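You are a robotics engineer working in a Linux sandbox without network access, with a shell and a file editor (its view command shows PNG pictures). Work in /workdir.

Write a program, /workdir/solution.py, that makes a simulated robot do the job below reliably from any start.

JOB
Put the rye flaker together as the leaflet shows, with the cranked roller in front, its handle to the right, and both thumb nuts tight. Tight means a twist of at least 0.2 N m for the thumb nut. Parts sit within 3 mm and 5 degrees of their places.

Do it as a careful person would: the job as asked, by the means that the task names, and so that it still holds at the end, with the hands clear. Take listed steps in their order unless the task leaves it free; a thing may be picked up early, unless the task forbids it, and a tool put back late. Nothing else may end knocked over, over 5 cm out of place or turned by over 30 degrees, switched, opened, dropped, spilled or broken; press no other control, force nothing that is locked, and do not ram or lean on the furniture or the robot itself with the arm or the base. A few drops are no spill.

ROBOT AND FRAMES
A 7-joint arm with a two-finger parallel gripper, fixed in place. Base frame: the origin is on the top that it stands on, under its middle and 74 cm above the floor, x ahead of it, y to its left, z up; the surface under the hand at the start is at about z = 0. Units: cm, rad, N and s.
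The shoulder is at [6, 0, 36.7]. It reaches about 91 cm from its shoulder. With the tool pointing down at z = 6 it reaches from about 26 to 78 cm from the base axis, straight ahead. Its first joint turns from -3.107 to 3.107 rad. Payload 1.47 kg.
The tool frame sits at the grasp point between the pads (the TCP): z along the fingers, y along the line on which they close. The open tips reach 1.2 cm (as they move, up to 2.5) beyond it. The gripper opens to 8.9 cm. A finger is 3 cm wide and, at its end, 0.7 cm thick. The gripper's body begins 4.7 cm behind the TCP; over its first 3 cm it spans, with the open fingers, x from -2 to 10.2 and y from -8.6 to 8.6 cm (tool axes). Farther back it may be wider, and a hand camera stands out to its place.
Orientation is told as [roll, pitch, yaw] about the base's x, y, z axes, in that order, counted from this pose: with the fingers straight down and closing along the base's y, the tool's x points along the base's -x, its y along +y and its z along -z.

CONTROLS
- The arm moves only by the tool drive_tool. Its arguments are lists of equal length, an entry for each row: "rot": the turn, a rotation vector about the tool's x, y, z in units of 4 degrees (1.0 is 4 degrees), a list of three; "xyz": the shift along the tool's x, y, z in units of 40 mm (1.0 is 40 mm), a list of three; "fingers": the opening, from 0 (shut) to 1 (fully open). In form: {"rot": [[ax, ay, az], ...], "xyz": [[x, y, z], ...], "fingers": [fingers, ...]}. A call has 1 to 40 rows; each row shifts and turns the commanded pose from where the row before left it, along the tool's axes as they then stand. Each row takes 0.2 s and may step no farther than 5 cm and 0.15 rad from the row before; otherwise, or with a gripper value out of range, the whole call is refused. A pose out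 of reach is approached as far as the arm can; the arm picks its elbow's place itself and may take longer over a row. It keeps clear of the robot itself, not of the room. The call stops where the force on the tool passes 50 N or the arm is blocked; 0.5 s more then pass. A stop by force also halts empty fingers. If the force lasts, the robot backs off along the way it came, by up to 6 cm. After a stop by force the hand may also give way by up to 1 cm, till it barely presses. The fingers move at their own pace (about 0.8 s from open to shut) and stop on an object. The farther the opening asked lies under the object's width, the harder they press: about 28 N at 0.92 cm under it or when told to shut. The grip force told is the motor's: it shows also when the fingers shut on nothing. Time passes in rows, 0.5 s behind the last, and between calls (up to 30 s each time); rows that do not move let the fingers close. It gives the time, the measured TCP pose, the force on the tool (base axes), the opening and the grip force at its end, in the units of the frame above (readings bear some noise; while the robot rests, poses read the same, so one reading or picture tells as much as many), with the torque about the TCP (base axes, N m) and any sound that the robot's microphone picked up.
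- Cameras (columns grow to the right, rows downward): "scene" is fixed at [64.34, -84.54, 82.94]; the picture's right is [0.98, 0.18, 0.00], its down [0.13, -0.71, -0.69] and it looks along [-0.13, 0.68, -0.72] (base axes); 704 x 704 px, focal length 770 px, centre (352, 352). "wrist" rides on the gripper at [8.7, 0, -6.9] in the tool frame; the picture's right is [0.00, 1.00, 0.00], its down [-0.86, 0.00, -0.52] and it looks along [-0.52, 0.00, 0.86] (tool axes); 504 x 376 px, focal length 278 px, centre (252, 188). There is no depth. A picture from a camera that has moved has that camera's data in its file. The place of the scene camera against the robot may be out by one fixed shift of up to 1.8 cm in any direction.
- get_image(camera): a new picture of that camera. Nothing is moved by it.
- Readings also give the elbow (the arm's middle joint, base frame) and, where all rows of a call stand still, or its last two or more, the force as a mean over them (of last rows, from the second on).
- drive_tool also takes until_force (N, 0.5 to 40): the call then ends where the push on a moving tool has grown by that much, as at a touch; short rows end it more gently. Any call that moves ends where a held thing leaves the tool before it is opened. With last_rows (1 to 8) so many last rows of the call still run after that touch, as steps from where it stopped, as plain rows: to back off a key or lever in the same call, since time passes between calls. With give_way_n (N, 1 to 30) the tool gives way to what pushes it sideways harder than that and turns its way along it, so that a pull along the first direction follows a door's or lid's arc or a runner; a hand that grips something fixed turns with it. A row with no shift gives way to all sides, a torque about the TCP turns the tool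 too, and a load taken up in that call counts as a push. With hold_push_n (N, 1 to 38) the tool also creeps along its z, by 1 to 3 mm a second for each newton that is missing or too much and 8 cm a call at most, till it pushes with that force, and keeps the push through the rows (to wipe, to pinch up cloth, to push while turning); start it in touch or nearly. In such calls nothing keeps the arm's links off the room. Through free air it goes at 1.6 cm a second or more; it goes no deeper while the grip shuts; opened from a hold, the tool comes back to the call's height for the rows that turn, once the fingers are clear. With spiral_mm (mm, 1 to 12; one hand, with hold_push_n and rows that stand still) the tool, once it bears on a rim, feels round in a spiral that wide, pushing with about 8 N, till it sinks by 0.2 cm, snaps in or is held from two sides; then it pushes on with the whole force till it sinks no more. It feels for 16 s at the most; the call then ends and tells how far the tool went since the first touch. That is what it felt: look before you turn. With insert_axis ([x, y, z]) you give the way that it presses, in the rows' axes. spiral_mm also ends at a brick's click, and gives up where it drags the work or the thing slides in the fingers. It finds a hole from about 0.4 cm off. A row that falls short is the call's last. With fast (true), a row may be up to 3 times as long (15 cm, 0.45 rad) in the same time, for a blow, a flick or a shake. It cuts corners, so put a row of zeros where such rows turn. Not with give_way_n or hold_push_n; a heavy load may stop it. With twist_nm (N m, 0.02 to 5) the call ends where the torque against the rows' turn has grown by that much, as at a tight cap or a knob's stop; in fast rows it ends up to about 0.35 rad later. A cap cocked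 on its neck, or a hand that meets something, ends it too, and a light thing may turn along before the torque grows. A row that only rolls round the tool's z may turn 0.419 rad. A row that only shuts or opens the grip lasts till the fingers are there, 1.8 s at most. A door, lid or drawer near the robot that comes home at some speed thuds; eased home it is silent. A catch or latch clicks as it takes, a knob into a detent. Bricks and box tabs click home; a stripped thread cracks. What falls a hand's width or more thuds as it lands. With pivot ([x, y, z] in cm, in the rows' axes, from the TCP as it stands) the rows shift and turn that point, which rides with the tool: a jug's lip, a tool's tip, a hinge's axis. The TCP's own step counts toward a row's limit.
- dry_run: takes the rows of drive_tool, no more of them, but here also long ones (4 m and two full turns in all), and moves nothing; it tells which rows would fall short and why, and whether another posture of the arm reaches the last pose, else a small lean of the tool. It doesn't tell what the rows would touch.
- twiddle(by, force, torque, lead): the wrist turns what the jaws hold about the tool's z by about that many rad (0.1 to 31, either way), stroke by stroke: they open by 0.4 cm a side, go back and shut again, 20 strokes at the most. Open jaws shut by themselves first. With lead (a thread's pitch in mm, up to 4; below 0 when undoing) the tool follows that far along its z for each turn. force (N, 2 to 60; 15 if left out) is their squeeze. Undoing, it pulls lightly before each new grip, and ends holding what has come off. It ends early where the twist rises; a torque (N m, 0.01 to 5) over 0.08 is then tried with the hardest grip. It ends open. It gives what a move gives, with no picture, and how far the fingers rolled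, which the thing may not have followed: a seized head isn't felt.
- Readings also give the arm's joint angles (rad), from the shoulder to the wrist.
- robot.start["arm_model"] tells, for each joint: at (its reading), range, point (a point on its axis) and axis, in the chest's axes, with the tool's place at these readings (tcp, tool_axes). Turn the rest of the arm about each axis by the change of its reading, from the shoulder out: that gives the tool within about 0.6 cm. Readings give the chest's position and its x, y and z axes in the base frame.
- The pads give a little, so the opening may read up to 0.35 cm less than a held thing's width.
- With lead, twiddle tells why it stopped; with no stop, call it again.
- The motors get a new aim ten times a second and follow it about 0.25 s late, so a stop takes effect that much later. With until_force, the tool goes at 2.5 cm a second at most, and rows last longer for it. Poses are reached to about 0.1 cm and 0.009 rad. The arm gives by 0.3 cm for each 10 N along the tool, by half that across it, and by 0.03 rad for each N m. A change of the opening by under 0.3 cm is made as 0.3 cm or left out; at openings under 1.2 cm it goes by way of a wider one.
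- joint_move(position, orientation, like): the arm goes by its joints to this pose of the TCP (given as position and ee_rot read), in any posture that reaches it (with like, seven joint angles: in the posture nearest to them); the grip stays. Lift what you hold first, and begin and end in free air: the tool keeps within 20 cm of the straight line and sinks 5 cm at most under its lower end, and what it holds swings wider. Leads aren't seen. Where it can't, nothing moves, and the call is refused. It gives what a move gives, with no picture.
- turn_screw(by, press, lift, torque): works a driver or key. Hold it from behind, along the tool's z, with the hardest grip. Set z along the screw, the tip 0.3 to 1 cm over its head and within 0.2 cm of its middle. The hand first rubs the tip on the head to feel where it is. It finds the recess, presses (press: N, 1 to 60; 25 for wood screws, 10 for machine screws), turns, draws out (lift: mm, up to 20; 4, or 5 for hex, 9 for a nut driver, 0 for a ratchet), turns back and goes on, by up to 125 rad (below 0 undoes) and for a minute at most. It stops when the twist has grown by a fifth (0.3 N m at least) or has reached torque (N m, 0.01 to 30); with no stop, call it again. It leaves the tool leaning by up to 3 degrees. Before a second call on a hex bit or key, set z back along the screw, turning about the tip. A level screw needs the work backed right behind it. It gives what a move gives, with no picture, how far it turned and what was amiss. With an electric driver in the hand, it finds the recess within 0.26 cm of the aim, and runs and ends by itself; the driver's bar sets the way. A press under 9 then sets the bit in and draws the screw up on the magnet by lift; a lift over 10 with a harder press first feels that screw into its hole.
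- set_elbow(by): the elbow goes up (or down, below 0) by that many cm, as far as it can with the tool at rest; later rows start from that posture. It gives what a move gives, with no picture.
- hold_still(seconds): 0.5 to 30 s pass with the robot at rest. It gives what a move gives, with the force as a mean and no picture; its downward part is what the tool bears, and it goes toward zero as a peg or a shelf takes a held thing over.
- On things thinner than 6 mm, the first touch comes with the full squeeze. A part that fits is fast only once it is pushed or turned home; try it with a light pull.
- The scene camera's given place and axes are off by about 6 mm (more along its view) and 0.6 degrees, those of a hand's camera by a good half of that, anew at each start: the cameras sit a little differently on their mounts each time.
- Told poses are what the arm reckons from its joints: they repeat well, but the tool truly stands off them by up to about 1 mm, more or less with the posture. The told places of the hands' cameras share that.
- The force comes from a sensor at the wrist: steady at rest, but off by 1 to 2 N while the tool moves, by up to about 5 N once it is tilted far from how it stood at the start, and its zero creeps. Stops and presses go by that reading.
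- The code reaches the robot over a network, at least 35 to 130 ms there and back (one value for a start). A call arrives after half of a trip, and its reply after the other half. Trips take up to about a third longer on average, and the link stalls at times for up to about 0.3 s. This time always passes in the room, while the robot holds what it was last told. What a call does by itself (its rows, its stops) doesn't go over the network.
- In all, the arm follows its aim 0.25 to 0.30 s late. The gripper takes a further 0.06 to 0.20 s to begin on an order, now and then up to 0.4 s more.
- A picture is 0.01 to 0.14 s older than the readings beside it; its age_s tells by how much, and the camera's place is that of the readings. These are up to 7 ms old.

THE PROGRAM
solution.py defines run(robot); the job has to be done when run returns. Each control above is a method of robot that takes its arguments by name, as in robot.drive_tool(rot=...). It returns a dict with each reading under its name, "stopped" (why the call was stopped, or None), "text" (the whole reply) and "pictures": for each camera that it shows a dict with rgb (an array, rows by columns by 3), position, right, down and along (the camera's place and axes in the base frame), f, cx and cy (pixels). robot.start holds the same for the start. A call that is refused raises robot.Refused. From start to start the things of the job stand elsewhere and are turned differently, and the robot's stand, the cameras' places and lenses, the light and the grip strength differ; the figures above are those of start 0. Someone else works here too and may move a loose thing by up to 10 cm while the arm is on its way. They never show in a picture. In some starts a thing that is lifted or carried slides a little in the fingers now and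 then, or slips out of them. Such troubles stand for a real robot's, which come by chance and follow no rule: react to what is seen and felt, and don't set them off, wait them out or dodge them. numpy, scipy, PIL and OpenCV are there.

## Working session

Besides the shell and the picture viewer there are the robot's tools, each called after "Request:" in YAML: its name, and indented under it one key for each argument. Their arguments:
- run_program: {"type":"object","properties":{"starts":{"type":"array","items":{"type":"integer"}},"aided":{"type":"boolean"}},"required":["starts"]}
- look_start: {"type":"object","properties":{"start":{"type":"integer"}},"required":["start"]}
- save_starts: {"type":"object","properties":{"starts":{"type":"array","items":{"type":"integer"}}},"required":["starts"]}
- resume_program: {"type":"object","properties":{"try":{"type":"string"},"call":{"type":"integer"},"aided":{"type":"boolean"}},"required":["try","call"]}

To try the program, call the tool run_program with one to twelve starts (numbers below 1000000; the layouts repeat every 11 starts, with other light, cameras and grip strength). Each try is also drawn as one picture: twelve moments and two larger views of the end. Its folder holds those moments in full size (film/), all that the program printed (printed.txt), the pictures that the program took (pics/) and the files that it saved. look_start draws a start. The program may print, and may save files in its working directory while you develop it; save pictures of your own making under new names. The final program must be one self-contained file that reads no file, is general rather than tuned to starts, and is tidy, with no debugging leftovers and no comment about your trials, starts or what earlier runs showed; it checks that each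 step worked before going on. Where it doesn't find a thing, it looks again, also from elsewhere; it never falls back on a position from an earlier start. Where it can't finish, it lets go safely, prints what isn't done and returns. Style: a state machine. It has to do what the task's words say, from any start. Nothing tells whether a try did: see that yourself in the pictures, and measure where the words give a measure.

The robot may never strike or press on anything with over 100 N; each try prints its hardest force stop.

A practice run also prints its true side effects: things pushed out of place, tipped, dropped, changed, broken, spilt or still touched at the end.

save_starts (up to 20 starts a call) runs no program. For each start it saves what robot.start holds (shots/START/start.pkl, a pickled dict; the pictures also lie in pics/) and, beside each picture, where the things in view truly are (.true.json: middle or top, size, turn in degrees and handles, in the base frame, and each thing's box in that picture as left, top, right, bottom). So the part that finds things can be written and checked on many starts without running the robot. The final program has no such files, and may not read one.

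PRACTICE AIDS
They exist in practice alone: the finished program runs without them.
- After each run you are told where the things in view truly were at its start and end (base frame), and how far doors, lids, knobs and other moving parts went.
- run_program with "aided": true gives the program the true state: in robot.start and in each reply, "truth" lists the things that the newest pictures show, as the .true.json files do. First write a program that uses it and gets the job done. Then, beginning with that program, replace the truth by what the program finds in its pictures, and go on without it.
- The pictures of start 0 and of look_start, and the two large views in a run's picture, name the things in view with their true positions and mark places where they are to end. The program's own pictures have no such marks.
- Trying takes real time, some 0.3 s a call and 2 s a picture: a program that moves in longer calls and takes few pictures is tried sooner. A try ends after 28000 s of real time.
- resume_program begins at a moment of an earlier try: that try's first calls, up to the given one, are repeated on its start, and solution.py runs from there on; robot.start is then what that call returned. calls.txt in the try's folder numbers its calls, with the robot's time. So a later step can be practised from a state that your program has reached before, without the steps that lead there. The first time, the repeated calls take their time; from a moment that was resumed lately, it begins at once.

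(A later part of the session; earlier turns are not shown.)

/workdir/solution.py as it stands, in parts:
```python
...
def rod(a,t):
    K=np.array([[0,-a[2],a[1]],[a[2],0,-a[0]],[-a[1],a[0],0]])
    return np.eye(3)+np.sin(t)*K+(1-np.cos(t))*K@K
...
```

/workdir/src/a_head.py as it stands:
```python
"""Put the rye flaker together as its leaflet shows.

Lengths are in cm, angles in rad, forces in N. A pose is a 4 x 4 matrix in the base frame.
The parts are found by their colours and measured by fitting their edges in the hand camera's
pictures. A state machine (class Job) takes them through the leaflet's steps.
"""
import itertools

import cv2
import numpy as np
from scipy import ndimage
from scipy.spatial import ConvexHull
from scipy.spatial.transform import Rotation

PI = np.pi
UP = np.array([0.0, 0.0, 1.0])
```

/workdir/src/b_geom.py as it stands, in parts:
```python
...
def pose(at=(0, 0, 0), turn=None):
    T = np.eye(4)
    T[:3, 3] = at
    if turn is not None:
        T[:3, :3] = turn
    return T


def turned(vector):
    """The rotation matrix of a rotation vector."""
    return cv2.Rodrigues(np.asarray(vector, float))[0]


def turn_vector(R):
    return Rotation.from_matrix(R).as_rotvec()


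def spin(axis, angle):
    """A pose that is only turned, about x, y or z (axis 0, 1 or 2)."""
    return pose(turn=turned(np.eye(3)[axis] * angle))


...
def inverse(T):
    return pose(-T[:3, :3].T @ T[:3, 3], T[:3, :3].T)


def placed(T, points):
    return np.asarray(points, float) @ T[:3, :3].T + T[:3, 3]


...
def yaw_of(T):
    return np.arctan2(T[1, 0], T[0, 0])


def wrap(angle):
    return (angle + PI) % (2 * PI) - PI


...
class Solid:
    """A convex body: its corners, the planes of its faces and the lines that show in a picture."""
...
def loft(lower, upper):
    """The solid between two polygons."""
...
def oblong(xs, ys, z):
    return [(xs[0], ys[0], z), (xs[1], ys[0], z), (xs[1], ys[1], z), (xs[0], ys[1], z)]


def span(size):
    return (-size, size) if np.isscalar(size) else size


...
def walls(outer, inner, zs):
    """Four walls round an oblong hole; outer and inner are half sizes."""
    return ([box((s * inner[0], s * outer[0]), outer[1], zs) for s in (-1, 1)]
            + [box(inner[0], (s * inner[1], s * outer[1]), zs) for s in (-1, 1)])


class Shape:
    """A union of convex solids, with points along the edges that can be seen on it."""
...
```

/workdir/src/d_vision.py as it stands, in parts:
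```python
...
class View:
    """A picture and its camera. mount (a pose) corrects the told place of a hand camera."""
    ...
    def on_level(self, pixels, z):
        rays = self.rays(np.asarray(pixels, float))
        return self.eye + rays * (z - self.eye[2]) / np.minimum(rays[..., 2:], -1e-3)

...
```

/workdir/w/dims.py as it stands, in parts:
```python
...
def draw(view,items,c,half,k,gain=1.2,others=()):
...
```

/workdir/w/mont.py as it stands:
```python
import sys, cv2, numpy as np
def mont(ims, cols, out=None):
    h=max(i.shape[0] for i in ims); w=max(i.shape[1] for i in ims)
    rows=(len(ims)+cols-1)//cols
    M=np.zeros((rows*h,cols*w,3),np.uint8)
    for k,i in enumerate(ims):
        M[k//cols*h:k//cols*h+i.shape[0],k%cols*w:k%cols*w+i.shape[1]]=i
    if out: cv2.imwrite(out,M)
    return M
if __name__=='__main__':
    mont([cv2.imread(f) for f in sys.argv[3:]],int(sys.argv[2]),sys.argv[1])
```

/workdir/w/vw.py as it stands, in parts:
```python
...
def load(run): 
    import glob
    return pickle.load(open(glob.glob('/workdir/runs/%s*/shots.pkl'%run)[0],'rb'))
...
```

Request:
run_program:
  starts: [0]

```text
start 0: the program ran to its end; ended at 37 s after 42 calls; force stops 0; side effects: none; picture: runs/006_start0/film.png
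truly, at the start (base frame, cm): flaker frame middle [47.2, -15.1, 6.9], turned -49.0 degrees; enamel catcher middle [20.9, -5.9, 1.7], turned -131.0 degrees; bronze bearing middle [38.3, -6.5, 1.5], turned 151.0 degrees; black keeper middle [36.5, 22.7, 1.3], turned -60.0 degrees; green panel middle [43.8, 0.8, 3.3], turned -43.0 degrees; bronze bearing middle [55.8, 4.8, 1.5], turned 35.0 degrees; black keeper middle [46.9, 12.9, 1.3], turned -124.0 degrees; green panel middle [47.6, 4.9, 3.3], turned -43.0 degrees; cranked roller middle [70.9, -22.4, 5.4], turned -43.0 degrees; plain roller middle [74.0, -14.8, 7.8], turned -43.0 degrees; top plate middle [61.9, -38.9, 1.1], turned 44.0 degrees; copper hopper middle [76.5, -44.4, 3.6], turned -41.0 degrees; thumb nut middle [50.2, -29.2, 0.8], turned -90.0 degrees; thumb nut middle [60.1, -24.7, 0.8], turned -52.0 degrees; cereal bowl middle [31.4, 47.0, 3.4], turned -45.0 degrees
truly, at the end (base frame, cm): flaker frame middle [47.2, -15.1, 6.9], turned -49.0 degrees; enamel catcher middle [20.9, -5.9, 1.7], turned -131.0 degrees; bronze bearing middle [38.3, -6.5, 1.5], turned 151.0 degrees; black keeper middle [36.5, 22.7, 1.3], turned -60.0 degrees; green panel middle [43.8, 0.8, 3.3], turned -43.0 degrees; bronze bearing middle [55.8, 4.8, 1.5], turned 35.0 degrees; black keeper middle [46.9, 12.9, 1.3], turned -124.0 degrees; green panel middle [47.6, 4.9, 3.3], turned -43.0 degrees; cranked roller middle [70.9, -22.4, 5.4], turned -43.0 degrees; plain roller middle [74.0, -14.8, 7.8], turned -43.0 degrees; top plate middle [61.9, -38.9, 1.1], turned 44.0 degrees; copper hopper middle [76.5, -44.4, 3.6], turned -41.0 degrees; thumb nut middle [50.2, -29.2, 0.8], turned -90.0 degrees; thumb nut middle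 [60.1, -24.7, 0.8], turned -52.0 degrees; panel holder middle [45.7, 2.9, 1.1], turned -43.0 degrees; leaflet middle [71.3, 7.7, 13.3], turned -45.0 degrees
[0.5, -0.1, -0.3]
rot(0, 0, -0.05) 36.1 [45.01, 20.01, 19.97] [-0.011, 0.007, 3.134] [0.6, -0.1, -0.3]
taken
{'position': array([53.63, 19.83, 26.95]), 'right': array([-0.0078, -0.9999, -0.0089]), 'down': array([-0.859 ,  0.0021,  0.5121]), 'along': array([-0.512 ,  0.0117, -0.8589]), 'f': 277.9, 'cx': 252.0, 'cy': 188.0, 'age_s': 0.101}
[22, 0, 3] [-5.29673974e-04  3.75747975e-01  0.00000000e+00  3.19525933e+00
  2.66056587e-04 -4.29588154e-01 -6.13260711e-04] dict_keys(['stopped', 'every row is in reach', 'pictures']) every row is in reach
[24, 0, 3] [-4.50999501e-04  3.44902405e-01  0.00000000e+00  3.14552938e+00
  3.13850801e-04 -3.49000538e-01 -5.85617337e-04] dict_keys(['stopped', 'every row is in reach', 'pictures']) every row is in reach
[24, 0, 3] [-2.16531035e-04  3.45031081e-01  0.00000000e+00  3.14583057e+00
  3.13502977e-04 -3.49430402e-01  2.84124186e+00] dict_keys(['stopped', 'would fall short', 'pictures']) would fall short: row 1 (row 1: the arm would meet the robot's body; short by 0.7 cm and 0.052 rad; no clear posture reaches the last pose from here; it does with the tool turned by [-0.227, 0.122, 0.0] rad about the base axes)
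[27, 0, 3] [-1.40307082e-04  3.26544871e-01  0.00000000e+00  3.06489590e+00
  4.33798637e-04 -2.50016259e-01  2.84119313e+00] dict_keys(['stopped', 'every row is in reach', 'pictures']) every row is in reach
[21, -6, 3] [-0.43261524  0.25789682  0.          2.99489133  2.82082809  0.40370053
 -0.11881266] dict_keys(['stopped', 'would fall short', 'pictures']) would fall short: row 1 (row 1: the arm would meet the robot's body; short by 6.5 cm and 0.524 rad; no clear posture reaches the last pose from here; it does with the tool turned by [0.0, 0.524, 0.0] rad about the base axes)
[21, -6, 3] [-0.46378032  0.26399237  0.          2.97767925 -0.66864631  0.21495441
 -2.92982242] dict_keys(['stopped', 'every row is in reach', 'pictures']) every row is in reach
[21, -6, 3] [-0.46371461  0.26426857  0.          2.97730938 -0.66829116  0.21502388
  0.21147363] dict_keys(['stopped', 'every row is in reach', 'pictures']) every row is in reach
[21, -6, 3] [-0.29638826  0.32717629  0.          2.84453514 -0.31374988  0.47111911
  0.01981229] dict_keys(['stopped', 'every row is in reach', 'pictures']) every row is in reach
[90, 0, 3] None dict_keys(['stopped', 'would fall short', 'pictures']) would fall short: row 1 (row 1: the arm is stretched; short by 13.7 cm and 0.0 rad; no clear posture reaches the last pose from here)
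```

```bash
cd /workdir; cat runs/006*/printed.txt | cut -c1-600
```

```text
time: 4.0
position: [44.99, 19.96, 30.03]
ee_rot: [0.004, 0.0, -3.142]
ft_force: [0.3, 0.1, -0.2]
ft_torque: [-0.01, 0.05, 0.0]
width: 8.88
grasp_force: 0.0
joint angles: [0.429, -0.073, 0.044, 2.203, 0.0, 1.014, 0.473]
elbow: [8.69, 1.5, 66.28]
chest position: [-0.01, -0.0, 36.7]
chest axes: [[1.0, 0.0, 0.0], [0.0, 1.0, 0.0], [0.0, 0.0, 1.0]]
jump 4.0 [44.99, 19.96, 30.03] [0.004, 0.0, -3.142] [0.3, 0.1, -0.2]
   hold 5.5 [44.97, 20.01, 30.02] [0.0, 0.0, -3.139] [0.4, 0.2, -0.2]
y 12 z0 6.9 [44.96, 7.95, 29.98] [-0.002, -0.002, -3.138] [0.2, -0.4, 0.0]
   hold 8.4 [45.0, 7.99, 30.02] [0.0, 0.0, -3.139] [0.3, 0.0, -0.2]
y-12 z0 9.8 [44.95, 20.07, 29.97] [0.004, -0.002, -3.14] [0.1, 0.2, -0.6]
   hold 11.3 [44.94, 20.02, 29.97] [0.0, 0.0, -3.14] [0.1, 0.3, -0.1]
y 12 z2 13.1 [44.94, 8.01, 29.98] [0.0, 0.0, -3.14] [0.2, 0.0, -0.2]
   hold 14.6 [44.96, 8.03, 29.98] [0.0, 0.0, -3.14] [0.2, -0.1, -0.2]
y-12 z2 16.4 [44.99, 20.04, 30.02] [0.0, 0.0, -3.14] [0.3, 0.1, -0.4]
   hold 17.9 [44.98, 20.03, 30.01] [0.0, 0.0, -3.14] [0.4, 0.1, -0.5]
z 10 19.3 [45.03, 20.03, 20.05] [0.0, -0.002, -3.14] [0.3, -0.2, 0.5]
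   hold 20.9 [45.0, 20.01, 20.02] [0.0, 0.0, -3.14] [0.3, 0.0, 0.0]
(0.03, 0, 0) 21.6 [45.0, 20.01, 20.02] [0.0, 0.0, -3.14] [0.3, 0.0, 0.0]
(0.03, 0, 0) 22.4 [45.09, 20.05, 20.0] [0.0, 0.0, -3.14] [0.6, 0.3, -0.1]
(0.03, 0, 0) 23.1 [45.09, 20.03, 19.99] [0.0, 0.0, -3.14] [0.4, 0.2, -0.2]
(-0.03, 0, 0) 23.9 [45.09, 20.03, 19.99] [0.0, 0.0, -3.14] [0.4, 0.1, -0.2]
(-0.03, 0, 0) 24.7 [44.99, 19.98, 20.01] [0.0, 0.0, -3.14] [0.2, 0.2, -0.3]
(0, 0.03, 0) 25.4 [45.0, 19.98, 20.02] [0.0, 0.0, -3.14] [0.2, 0.1, -0.2]
(0, 0.03, 0) 26.2 [45.03, 19.89, 20.0] [0.0, 0.0, -3.14] [0.0, 0.2, -0.3]
(0, 0.03, 0) 27.0 [45.03, 19.9, 20.0] [0.0, 0.0, -3.14] [0.0, 0.2, -0.2]
(0, -0.03, 0) 27.7 [45.03, 19.9, 20.0] [0.0, 0.0, -3.14] [0.0, 0.3, -0.3]
(0, -0.03, 0) 28.5 [45.03, 19.9, 20.0] [0.0, 0.0, -3.14] [0.1, 0.2, -0.2]
(0, 0, 0.03) 29.3 [45.03, 19.9, 20.0] [0.0, 0.0, -3.14] [0.0, 0.1, -0.3]
(0, 0, 0.03) 30.0 [44.98, 20.03, 19.88] [0.0, -0.002, -3.14] [0.1, 0.1, 0.0]
(0, 0, -0.03) 30.8 [45.02, 20.03, 19.99] [0.0, 0.0, -3.14] [0.4, -0.1, -0.2]
rot(0.05, 0, 0) 31.6 [45.02, 20.03, 19.99] [0.0, 0.0, -3.14] [0.4, 0.0, -0.2]
rot(0.05, 0, 0) 32.3 [45.01, 20.01, 19.97] [-0.009, -0.002, -3.14] [0.2, 0.2, -0.1]
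rot(0, 0.05, 0) 33.1 [45.02, 20.01, 19.98] [-0.009, -0.002, -3.14] [0.1, 0.2, 0.0]
rot(0, 0.05, 0) 33.9 [44.99, 20.01, 19.98] [-0.009, 0.007, -3.14] [0.6, 0.3, -0.3]
rot(0, 0, 0.05) 34.6 [45.01, 20.01, 19.98] [-0.011, 0.007, -3.14] [0.7, 0.2, -0.4]
rot(0, 0, 0.05) 35.4 [45.01, 20.01, 19.97] [-0.011, 0.007, 3.134] [0.5, -0.1, -0.3]
rot(0, 0, -0.05) 36.1 [45.01, 20.01, 19.97] [-0.011, 0.007, 3.134] [0.6, -0.1, -0.3]
taken
{'position': array([53.63, 19.83, 26.95]), 'right': array([-0.0078, -0.9999, -0.0089]), 'down': array([-0.859 ,  0.0021,  0.5121]), 'along': array([-0.512 ,  0.0117, -0.8589]), 'f': 277.9, 'cx': 252.0, 'cy': 188.0, 'age_s': 0.101}
[22, 0, 3] [-5.29673974e-04  3.75747975e-01  0.00000000e+00  3.19525933e+00
  2.66056587e-04 -4.29588154e-01 -6.13260711e-04] dict_keys(['stopped', 'every row is in reach', 'pictures']) every row is in reach
[24, 0, 3] [-4.50999501e-04  3.44902405e-01  0.00000000e+00  3.14552938e+00
  3.13850801e-04 -3.49000538e-01 -5.85617337e-04] dict_keys(['stopped', 'every row is in reach', 'pictures']) every row is in reach
[24, 0, 3] [-2.16531035e-04  3.45031081e-01  0.00000000e+00  3.14583057e+00
  3.13502977e-04 -3.49430402e-01  2.84124186e+00] dict_keys(['stopped', 'would fall short', 'pictures']) would fall short: row 1 (row 1: the arm would meet the robot's body; short by 0.7 cm and 0.052 rad; no clear posture reaches the last pose from here; it does with the tool turned by [-0.227, 0.122, 0.0] rad about the base axes)
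[27, 0, 3] [-1.40307082e-04  3.26544871e-01  0.00000000e+00  3.06489590e+00
  4.33798637e-04 -2.50016259e-01  2.84119313e+00] dict_keys(['stopped', 'every row is in reach', 'pictures']) every row is in reach
[21, -6, 3] [-0.43261524  0.25789682  0.          2.99489133  2.82082809  0.40370053
 -0.11881266] dict_keys(['stopped', 'would fall short', 'pictures']) would fall short: row 1 (row 1: the arm would meet the robot's body; short by 6.5 cm and 0.524 rad; no clear posture reaches the last pose from here; it does with the tool turned by [0.0, 0.524, 0.0] rad about the base axes)
[21, -6, 3] [-0.46378032  0.26399237  0.          2.97767925 -0.66864631  0.21495441
 -2.92982242] dict_keys(['stopped', 'every row is in reach', 'pictures']) every row is in reach
[21, -6, 3] [-0.46371461  0.26426857  0.          2.97730938 -0.66829116  0.21502388
  0.21147363] dict_keys(['stopped', 'every row is in reach', 'pictures']) every row is in reach
[21, -6, 3] [-0.29638826  0.32717629  0.          2.84453514 -0.31374988  0.47111911
  0.01981229] dict_keys(['stopped', 'every row is in reach', 'pictures']) every row is in reach
[90, 0, 3] None dict_keys(['stopped', 'would fall short', 'pictures']) would fall short: row 1 (row 1: the arm is stretched; short by 13.7 cm and 0.0 rad; no clear posture reaches the last pose from here)
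```

```bash
cd /workdir; cat > w/d4.py <<'E'
exec(open('/workdir/w/dims.py').read())
for r in ('003','004','005_start7'):
    M=np.array([inverse(pose(s['tp'],s['tR']))@View(s).told for s in load(r) if s['cam']=='wrist'])
    print(r,M[:,:3,3].mean(0),M[:,:3,3].std(0),M[:,:3,2].mean(0).round(4).tolist(),M[:,:3,0].mean(0).round(4).tolist())
def sv(s): return View(pickle.load(open(f'shots/{s}/start.pkl','rb'))['pictures']['scene'])
for s,o,pts in ((1,(704,0),[(1144,156),(1107,228),(1322,272)]),(2,(0,704),[(536,911),(607,1074)]),(3,(704,704),[(1231,1021)]),(4,(0,0),[(421,215),(542,318),(549,188),(690,265)]),(9,(704,0),[(766,189),(894,234),(992,124),(905,99)]),(8,(0,0),[(399,163),(573,261),(566,178)])):
    print(s,sv(s).on_level(np.array(pts,float)-o,10)[:,:2].round(1).tolist())
for s,o,bot,top,back in ((3,(704,704),[(855,1122),(1027,964)],[(718,908),(937,786)],[(746,1074)]),(7,(704,704),[(877,1085),(1057,936)],[(766,912),(986,773)],[(798,1020)]),(4,(0,0),[(61,437),(205,288)],[(108,124)],[(0,420)])):
    v=sv(s); print(s,v.on_level(np.array(bot,float)-o,0)[:,:2].round(1).tolist(),v.on_level(np.array(top,float)-o,26.5)[:,:2].round(1).tolist(),v.on_level(np.array(back,float)-o,0)[:,:2].round(1).tolist())
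E
python3 w/d4.py
```

```text
003 [ 8.668  0.044 -6.906] [0.047 0.032 0.025] [-0.5182, -0.0006, 0.8552] [0.0006, 1.0, 0.0011]
004 [ 8.689  0.003 -6.915] [0.037 0.038 0.02 ] [-0.5176, 0.0012, 0.8556] [0.0019, 1.0, -0.0002]
005_start7 [ 8.65  -0.013 -6.91 ] [0.04  0.052 0.023] [-0.5169, -0.001, 0.856] [-0.0011, 1.0, 0.0005]
1 [[-11.5, -10.1], [15.4, -10.1], [17.6, 23.7]]
2 [[13.5, -11.4], [14.0, 23.5]]
3 [[14.6, 23.2]]
4 [[16.6, -12.4], [17.4, 22.1], [-10.0, -12.3], [-11.6, 19.7]]
9 [[-14.3, -10.7], [13.2, -10.1], [12.6, 24.7], [-7.9, 24.3]]
8 [[-12.3, -12.1], [14.0, 22.5], [-12.0, 23.0]]
3 [[51.1, 52.2], [50.8, 11.7]] [[64.0, 53.0], [63.6, 13.7]] [[69.5, 52.3]]
7 [[70.0, -50.4], [29.2, -48.7]] [[69.2, -67.1], [28.7, -63.5]] [[69.7, -69.0]]
4 [[79.9, 6.8], [53.0, -21.3]] [[62.3, -30.7]] [[86.8, -0.0]]
```

```bash
cd /workdir; cat > src/c_parts.py <<'E'


# ---------------------------------------------------------------- the things of the job
# The frame's axes: origin on the table between its cheeks, x to its right, -y to its front.

SIDES = (-1, 1)
FLOOR, SILL, POST_TOP, PLATE_TOP, STUD_TOP = 1.3, 6.0, 11.6, 12.4, 13.8
STUD = np.array([4.5, 5.1])


def frame_shape():
    solids = [box(6.0, (-11.5, 7.0), (0, FLOOR)), box(3.6, (5.5, 6.0), (FLOOR, 3.95))]
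    posts = (SILL, POST_TOP)
    for a in SIDES:
        rail = [(a * 2.87, -5.1), (a * 3.3, -6.0), (a * 3.6, -6.0), (a * 3.6, 5.5), (a * 2.87, 5.5)]
        solids += [box((a * 3.6, a * 5.2), 6.0, (FLOOR, SILL)),
                   loft([p + (FLOOR,) for p in rail], [p + (2.45,) for p in rail]),
                   rod((*(a * STUD), POST_TOP), (*(a * STUD), STUD_TOP), 0.24)]
        for b in SIDES:
            solids += [box((a * 3.6, a * 4.05), (b * 3.6, b * 4.0), posts),
                       box((a * 4.75, a * 5.2), (b * 3.6, b * 4.0), posts),
                       box((a * 4.0, a * 5.2), (b * 4.0, b * 6.0), posts),
                       box((a * 3.6, a * 4.0), (b * 4.0, b * 4.75), posts),
                       box((a * 3.6, a * 4.0), (b * 5.25, b * 6.0), posts)]
    return Shape(solids)


def catcher_shape():
    knob = [rod((0, -5.5, 1.8), (0, -6.5, 1.8), 0.47), rod((0, -6.5, 1.8), (0, -7.5, 1.8), 0.87)]
    return Shape(walls((2.8, 5.5), (2.6, 5.3), (0, 3.4)) + [box(2.6, 5.3, (0, 0.2))] + knob)


def tongues(height):
    return [box(0.3, (s * 3.55, s * 3.95), (0, height)) for s in SIDES]


def bearing_shape():
    horns = [box(0.8, (s * 2.6, s * 3.55), (2.0, 3.0)) for s in SIDES]
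    return Shape([box(0.8, 3.55, (0, 2.0)), box(0.8, 1.5, (2.0, 3.0))] + horns + tongues(3.0), step=0.15)


def roller_shape(cranked):
    solids = [rod((-r, 0, 0), (r, 0, 0), radius) for r, radius in ((1.5, 2.0), (3.5, 0.8))]
    solids.append(rod((-5.6, 0, 0), (6.8 if cranked else 5.6, 0, 0), 0.5))
    if cranked:
        solids += [box((6.8, 7.2), 0.72, (-6.55, 0.7)), rod((7.2, 0, -5.85), (11.5, 0, -5.85), 0.85)]
    return Shape(solids, step=0.2)


def plate_shape():
    holes = [((*(s * STUD), 0.8), UP, 0.33) for s in SIDES]
    return Shape(walls((5.4, 6.2), (1.2, 1.9), (0, 0.8)) + walls((1.95, 2.65), (1.6, 2.3), (0.8, 2.2)), holes)


def hopper_shape():
    flare = loft(oblong(span(1.5), span(2.2), 1.7), oblong(span(2.77), span(4.57), 4.95))
    return Shape([box(1.5, 2.2, (0, 1.7)), flare] + walls((2.77, 4.57), (2.67, 4.47), (4.95, 7.2)))


def rest_shape():
    solids = [box(5.6, 6.2, (0, 0.7))] + [box((s * 3.8, s * 5.0), 5.5, (0.7, 7.25)) for s in SIDES]
    for s, k, j in itertools.product(SIDES, repeat=3):
        solids.append(box((s * 3.8, s * 5.0), (k * 3.85 + j * 0.58, k * 3.85 + j * 1.2), (7.25, 7.95)))
    return Shape(solids)


def holder_shape():
    rails = [box(5.0, (k * 2.75 + j * 0.27, k * 2.75 + j * 1.07), (0.5, 2.1)) for k in SIDES for j in SIDES]
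    return Shape([box(5.0, 4.5, (0, 0.5))] + rails)


def leaflet_shape():
    """A leaning sheet on a foot; the origin is the middle of its lower edge and it faces -y."""
    side = [(0, 0), (19.3, 0), (13.4, 26.5)]
    corners = [(s * 21.0, y, z) for s in SIDES for y, z in side]
    rim = np.array([(-21.0, 0, 0), (21.0, 0, 0), (21.0, 13.4, 26.5), (-21.0, 13.4, 26.5)])
    return Shape([Solid(corners, zip(rim, np.roll(rim, 1, 0)))], step=0.6)


SHAPES = {
    "frame": frame_shape(),
    "catcher": catcher_shape(),
    "bearing": bearing_shape(),
    "cranked roller": roller_shape(True),
    "plain roller": roller_shape(False),
    "keeper": Shape([box(0.8, 3.55, (0, 2.5))] + tongues(2.5), step=0.15),
    "panel": Shape([box(3.95, 0.2, (0, 5.6))], step=0.15),
    "plate": plate_shape(),
    "nut": Shape([rod((0, 0, 0.4), (0, 0, 1.6), 1.3), rod((0, 0, 0), (0, 0, 0.4), 0.6)],
                 [((0, 0, 1.6), UP, 0.36)], step=0.1),
    "hopper": hopper_shape(),
    "rest": rest_shape(),
    "holder": holder_shape(),
    "leaflet": leaflet_shape(),
}

# The leaflet's steps in their order: a part and its seat in the frame's axes.
STEPS = ([("catcher", (0, 0, FLOOR))]
         + [("bearing", (s * 4.4, 0, SILL)) for s in SIDES]
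         + [("cranked roller", (0, -2.05, 8.5)), ("plain roller", (0, 2.05, 8.5))]
         + [("keeper", (s * 4.4, 0, 9.0)) for s in SIDES]
         + [("panel", (0, s * 5.0, SILL)) for s in SIDES]
         + [("plate", (0, 0, POST_TOP))]
         + [("nut", (*(s * STUD), PLATE_TOP)) for s in SIDES]
         + [("hopper", (0, 0, PLATE_TOP))])

# ---------------------------------------------------------------- the robot's own shapes

FULL_OPEN = 8.88
FINGERS_DOWN = pose(turn=np.diag([-1.0, 1.0, -1.0]))
HAND_CAMERA = pose((8.66, 0, -6.91), np.array([[0, -0.856, -0.517], [1, 0, 0], [0, -0.517, 0.856]]))
STAND = Shape([box((-12.5, 15.0), (-12.0, 24.0), (6.5, 10.0)), rod((4, 0, 0), (4, 0, 6.5), 11.0),
               rod((6, 0, 10), (6, 0, 42), 6.5)], step=0.8)


def tip_reach(width):
    """How far the finger tips stand beyond the TCP at this opening."""
    return np.sqrt(5.5 ** 2 - (width / 2 - 0.85) ** 2) - 3.0


def slab(half_x, outline):
    return loft([(-half_x, y, z) for y, z in outline], [(half_x, y, z) for y, z in outline])


@functools.lru_cache(maxsize=None)
def hand_at(width):
    h, e = width / 2, tip_reach(width)
    solids = [loft(oblong(span(2.4), span(5.0), -4.7), oblong(span(3.8), span(5.0), -15.0)),
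              box((-5.6, -2.9), 1.5, (-12.0, -8.3)),
              slab(1.3, [(-1.3, -6.7), (1.3, -6.7), (1.3, -10.0), (-1.3, -10.0)]),
              Solid([(x, y, z) for y in span(0.6) for x, z in ((3.3, -12.3), (3.3, -11), (8, -8.3), (8.5, -9.5))])]
    camera = [(7.3, -7.9), (9.6, -6.6), (10.9, -8.7), (8.7, -10.1)]
    solids[2] = loft([(x, -1.3, z) for x, z in camera], [(x, 1.3, z) for x, z in camera])
    for s in SIDES:
        knuckle = [(h + 0.5, e - 4.2), (h + 1.7, e - 4.1), (h + 5.1, e - 6.6), (h + 4.3, e - 8.8), (h + 0.5, e - 5.2)]
        link = [(h + 0.5, e - 4.2), (h + 1.6, e - 5.0), (2.6, -6.8), (1.4, -6.4)]
        solids += [box(1.55, (s * h, s * (h + 0.75)), (e - 4.2, e)),
                   box(0.95, (s * (h + 0.75), s * (h + 1.4)), (e - 4.2, e - 1.0)),
                   slab(1.3, [(s * y, z) for y, z in knuckle]),
                   slab(1.4, [(s * y, z) for y, z in link])]
    return Shape(solids, step=0.45)


def hand_shape(width):
    return hand_at(round(float(np.clip(width, 0, FULL_OPEN)), 1))


def tool_pose(at, yaw, pitch=0.0):
    """Fingers down, turned by yaw; a pitch above 0 swings them toward the side of the camera."""
    return pose(at) @ spin(2, yaw) @ spin(1, pitch) @ FINGERS_DOWN
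E
python3 - <<'E'
p='/workdir/src/c_parts.py'; s=open(p).read()
s=s.replace("""    solids = [loft(oblong(span(2.4), span(5.0), -4.7), oblong(span(3.8), span(5.0), -15.0)),
              box((-5.6, -2.9), 1.5, (-12.0, -8.3)),
              slab(1.3, [(-1.3, -6.7), (1.3, -6.7), (1.3, -10.0), (-1.3, -10.0)]),
              Solid([(x, y, z) for y in span(0.6) for x, z in ((3.3, -12.3), (3.3, -11), (8, -8.3), (8.5, -9.5))])]
    camera = [(7.3, -7.9), (9.6, -6.6), (10.9, -8.7), (8.7, -10.1)]
    solids[2] = loft([(x, -1.3, z) for x, z in camera], [(x, 1.3, z) for x, z in camera])
""","""    camera = [(7.3, -7.9), (9.6, -6.6), (10.9, -8.7), (8.7, -10.1)]
    bracket = [(3.3, -12.3), (3.3, -11.0), (8.0, -8.3), (8.5, -9.5)]
    solids = [loft(oblong(span(2.4), span(5.0), -4.7), oblong(span(3.8), span(5.0), -15.0)),
              box((-5.6, -2.9), 1.5, (-12.0, -8.3))]
    for half_y, outline in ((1.3, camera), (0.6, bracket)):
        solids.append(loft([(x, -half_y, z) for x, z in outline], [(x, half_y, z) for x, z in outline]))
""")
s=s.replace("""@functools.lru_cache(maxsize=None)
def hand_at(width):
    h, e = width / 2, tip_reach(width)
""","""@functools.lru_cache(maxsize=None)
def hand_at(width):
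    \"\"\"The hand's body and camera (the first four solids) and its fingers.\"\"\"
    h, e = width / 2, tip_reach(width)
""")
s=s.replace("""def tool_pose(""","""@functools.lru_cache(maxsize=None)
def fingers_at(width):
    return Shape(hand_at(width).solids[4:], step=2.0)


def finger_shape(width):
    return fingers_at(round(float(np.clip(width, 0, FULL_OPEN)), 1))


def tool_pose(""")
open(p,'w').write(s)
p='/workdir/src/a_head.py'; s=open(p).read()
s=s.replace("import itertools","import functools\nimport itertools"); open(p,'w').write(s)
E
cat > src/e_arm.py <<'E'


# ---------------------------------------------------------------- the arm

class Joints:
    """Forward and inverse kinematics from the arm's model."""

    def __init__(self, start):
        model, chest = start["arm_model"], np.array(start["chest position"])
        self.zero = np.array(model["at"])
        self.points = np.array(model["point"]) + chest
        self.axes = np.array(model["axis"]) / np.linalg.norm(model["axis"], axis=1, keepdims=True)
        self.tool = pose(model["tcp"] + chest, Rotation.from_matrix(np.array(model["tool_axes"]).T).as_matrix())
        self.shoulder = self.points[0]
        self.low, self.high = np.array(model["range"]).T + [[0.08], [-0.08]]
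        self.low[3] = 0.75  # short of the stretched elbow

    def forward(self, q):
        """The tool's pose, and a point and the direction of each joint's axis."""
        R, t, points, axes = np.eye(3), np.zeros(3), np.empty((7, 3)), np.empty((7, 3))
        for i in range(7):
            points[i], axes[i] = R @ self.points[i] + t, R @ self.axes[i]
            R = R @ turned(self.axes[i] * (q[i] - self.zero[i]))
            t = points[i] - R @ self.points[i]
        return pose(t, R) @ self.tool, points, axes

    def bearing(self, at):
        return np.arctan2(at[1] - self.shoulder[1], at[0] - self.shoulder[0])

    def radius(self, at):
        return np.hypot(at[0] - self.shoulder[0], at[1] - self.shoulder[1])

    def solve(self, T, near=None):
        """Joint angles for a pose, with the elbow up and the wrist unwound; None if out of reach."""
        if np.linalg.norm(T[:3, 3] - 24.7 * T[:3, 2] - self.shoulder) > 72.0:
            return None
        if near is None:
            bearing = self.bearing(T[:3, 3])
            q = np.array([bearing, 0.4, 0, 2.0, 0, 0.7, wrap(bearing - yaw_of(T))])
        else:
            q = np.array(near, float)
        for step in range(60):
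            now, points, axes = self.forward(q)
            miss = np.r_[T[:3, 3] - now[:3, 3], 25 * cv2.Rodrigues(T[:3, :3] @ now[:3, :3].T)[0].ravel()]
            if step >= 8 and np.linalg.norm(miss) < 0.01:
                break
            J = np.hstack([np.cross(axes, now[:3, 3] - points), 25 * axes]).T
            if near is None:
                q[6] = wrap(q[6])
            beyond = q - np.clip(q, self.low + 0.08, self.high - 0.08)
            weight = (np.array([0, 0, 1, 0, 0.6, 0, 0]) + 60 * (beyond != 0)) * (step < 12)
            wish = np.where(beyond != 0, -beyond, -q)
            move = np.linalg.solve(J.T @ J + np.diag(weight + 0.3), J.T @ miss + weight * wish)
            q += move * min(1, 0.4 / (np.abs(move).max() + 1e-9))
        else:
            return None
        return q if np.all((q > self.low) & (q < self.high)) and abs(q[4]) < 2.0 else None

    def balls(self, q):
        """Centres of balls of 5.5 cm radius that cover the wrist and the forearm."""
        T, points, _ = self.forward(q)
        flange = placed(T, [(0, 0, -18.0), (0, 0, -22.0), (0, 0, -26.0)])
        return np.vstack([flange, np.linspace(points[5], points[3], 8)])


def between(A, B, share):
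    turn = turn_vector(A[:3, :3].T @ B[:3, :3])
    return pose(A[:3, 3] + share * (B[:3, 3] - A[:3, 3]), A[:3, :3] @ turned(share * turn))


class Arm:
    """Drives the robot and keeps track of the pose that it was last told."""

    def __init__(self, robot):
        self.robot = robot
        self.joints = Joints(robot.start)
        self.reading = robot.start
        self.aim = self.tool
        self.opening = FULL_OPEN

    @property
    def tool(self):
        turn = Rotation.from_euler("xyz", self.reading["ee_rot"]).as_matrix()
        return pose(self.reading["position"], turn) @ FINGERS_DOWN

    @property
    def q(self):
        return np.array(self.reading["joint angles"])

    @property
    def width(self):
        return self.reading["width"]

    @property
    def force(self):
        return np.array(self.reading["ft_force"])

    def rows(self, poses):
        rot, xyz, last = [], [], self.aim
        for T in poses:
            step = inverse(last) @ T
            rot.append((np.degrees(turn_vector(step[:3, :3])) / 4).tolist())
            xyz.append((step[:3, 3] / 4).tolist())
            last = T
        return {"rot": rot, "xyz": xyz, "fingers": [self.opening / FULL_OPEN] * len(rot)}

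    def drive(self, poses, **options):
        """Run through these poses, a row each. False if the call was stopped."""
        for first in range(0, len(poses), 40):
            part, start = poses[first:first + 40], self.aim
            self.reading = self.robot.drive_tool(**self.rows(part), **options)
            self.aim = part[-1]
            if self.reading["stopped"]:
                self.aim = self.stopped_at(start, part[-1]) if "row's line" in self.reading["stopped"] else self.tool
                return False
        return True

    def stopped_at(self, start, end):
        way = end[:3, 3] - start[:3, 3]
        return between(start, end, way @ (self.tool[:3, 3] - start[:3, 3]) / max(way @ way, 1e-9))

    def line(self, T, speed=16.0, settle=0):
        """Go straight to a pose, starting and ending softly. False if it was not reached."""
        far, angle = gap(self.aim, T)
        count = int(np.ceil(PI / 2 * max(far / (0.2 * speed), angle / min(0.14, 0.01 * speed), 0.1)))
        shares = (1 - np.cos(np.arange(1, count + 1) * PI / count)) / 2
        if not self.drive([between(self.aim, T, s) for s in shares] + [T] * settle):
            return False
        if gap(self.tool, T)[0] > 0.7:
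            self.aim = self.tool
            return False
        return True

    def feel(self, T, force, speed=2.5):
        """Go straight toward a pose till the push has grown by this force. True on a touch."""
        count = int(np.ceil(max(gap(self.aim, T)[0] / (0.2 * speed), 1)))
        return not self.drive([between(self.aim, T, (k + 1) / count) for k in range(count)], until_force=force)

    def swing(self, T, q):
        """Go by the joints. False if the robot refuses or is stopped."""
        angles = Rotation.from_matrix((T @ FINGERS_DOWN)[:3, :3]).as_euler("xyz")
        try:
            self.reading = self.robot.joint_move(position=T[:3, 3].tolist(), orientation=angles.tolist(),
                                                 like=q.tolist())
        except self.robot.Refused:
            return False
        there = not self.reading["stopped"] and gap(self.tool, T)[0] < 0.7
        self.aim = T if there else self.tool
        return there

    def grip(self, opening):
        self.opening = float(np.clip(opening, 0, FULL_OPEN))
        self.drive([self.aim])

    def rest(self, rows=3):
        """Stand still; gives the mean force."""
        self.drive([self.aim] * rows)
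        return self.force

    def in_reach(self, poses):
        return "would fall short" not in self.robot.dry_run(**self.rows(poses))
E
cat > build.py <<'E'
import sys,glob
src=''.join(open(f).read() for f in sorted(glob.glob('/workdir/src/[a-z]_*.py')))
for extra in sys.argv[1:]: src+='\n'+open(extra).read()
open('/workdir/solution.py','w').write(src)
compile(src,'solution.py','exec')
E
cat > w/dims.py.new <<'E'
E
rm w/dims.py.new
cat > w/L.py <<'E'
import os; os.environ['OPENBLAS_NUM_THREADS']='1'
import sys,glob,pickle,json,time; sys.path.insert(0,'/workdir/w')
from vw import load, mont
for f in sorted(glob.glob('/workdir/src/[a-z]_*.py')): exec(compile(open(f).read(),f,'exec'))
np.set_printoptions(precision=2,suppress=True,linewidth=170)
exec('def draw'+open('/workdir/w/dims.py').read().split('def draw')[1].split('def fitdims')[0])
def start(s): return pickle.load(open(f'/workdir/shots/{s}/start.pkl','rb'))
E
cat > w/t1.py <<'E'
exec(open('/workdir/w/L.py').read())
S=load('005_start4'); A=[]
for s in (S[0],S[2],S[3]):
    v=View(s); T=pose(s['tp'],s['tR']); sh=hand_shape(s['width'])
    T,sc=fit(sh,T,[v],play=(2,2,2,.01,.01,.01),reaches=(20,15,10,6,4,3))
    A.append(draw(v,[(sh,T)],placed(T,(0,0,-6)),170,1.38))
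S=load('005_start7'); m=pose([0.325,-0.294,0.34],turned(np.radians([.218,.088,-.63])))
for s in S[-7::2][:3]:
    v=View(s,m); T=v.told@inverse(HAND_CAMERA); A.append(draw(v,[(finger_shape(s['width']),T)],placed(T,(0,0,0)),235,1,1.8)[100:340])
mont(A,3,'w/a.png')
J=Joints(start(0)); t=time.time()
for at,yaw,p in (((45,20,30),3.14,0),((45,0,10),0,0),((45,0,10),0.1,0),((21,-6,3),0,.3),((21,-6,3),2.4,-.3),((81,-25,4),2.8,.6),((75,-45,4),2.6,.8),((30,0,3),1.57,.5),((60,0,13),1.57,.5),((77,0,3),3.1,0)):
    print(at,yaw,p,J.solve(tool_pose(at,yaw,p)))
print(time.time()-t)
E
python3 w/t1.py
```

```text
(45, 20, 30) 3.14 0 [ 0.47 -0.07 -0.    2.2   0.    1.01  0.48]
(45, 0, 10) 0 0 [-0.48  0.27  0.43  2.53 -0.3   0.38 -2.92]
(45, 0, 10) 0.1 0 [ 0.29  0.25 -0.26  2.54  0.18  0.37  2.91]
(21, -6, 3) 0 0.3 [ 0.03  0.27 -0.27  3.01  0.    0.16  2.9 ]
(21, -6, 3) 2.4 -0.3 [-0.7   0.26  0.23  3.01  0.12  0.17  0.15]
(81, -25, 4) 2.8 0.6 [-0.31  1.3  -0.02  1.08 -0.01  0.16  0.04]
(75, -45, 4) 2.6 0.8 [-0.61  1.47  0.06  0.89  0.01 -0.01 -0.1 ]
(30, 0, 3) 1.57 0.5 [ 0.86  0.42 -0.58  2.79 -1.03  0.29  2.91]
(60, 0, 13) 1.57 0.5 [ 0.35  0.6  -0.21  1.87 -0.51  0.84  2.11]
(77, 0, 3) 3.1 0 None
0.03044891357421875
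```

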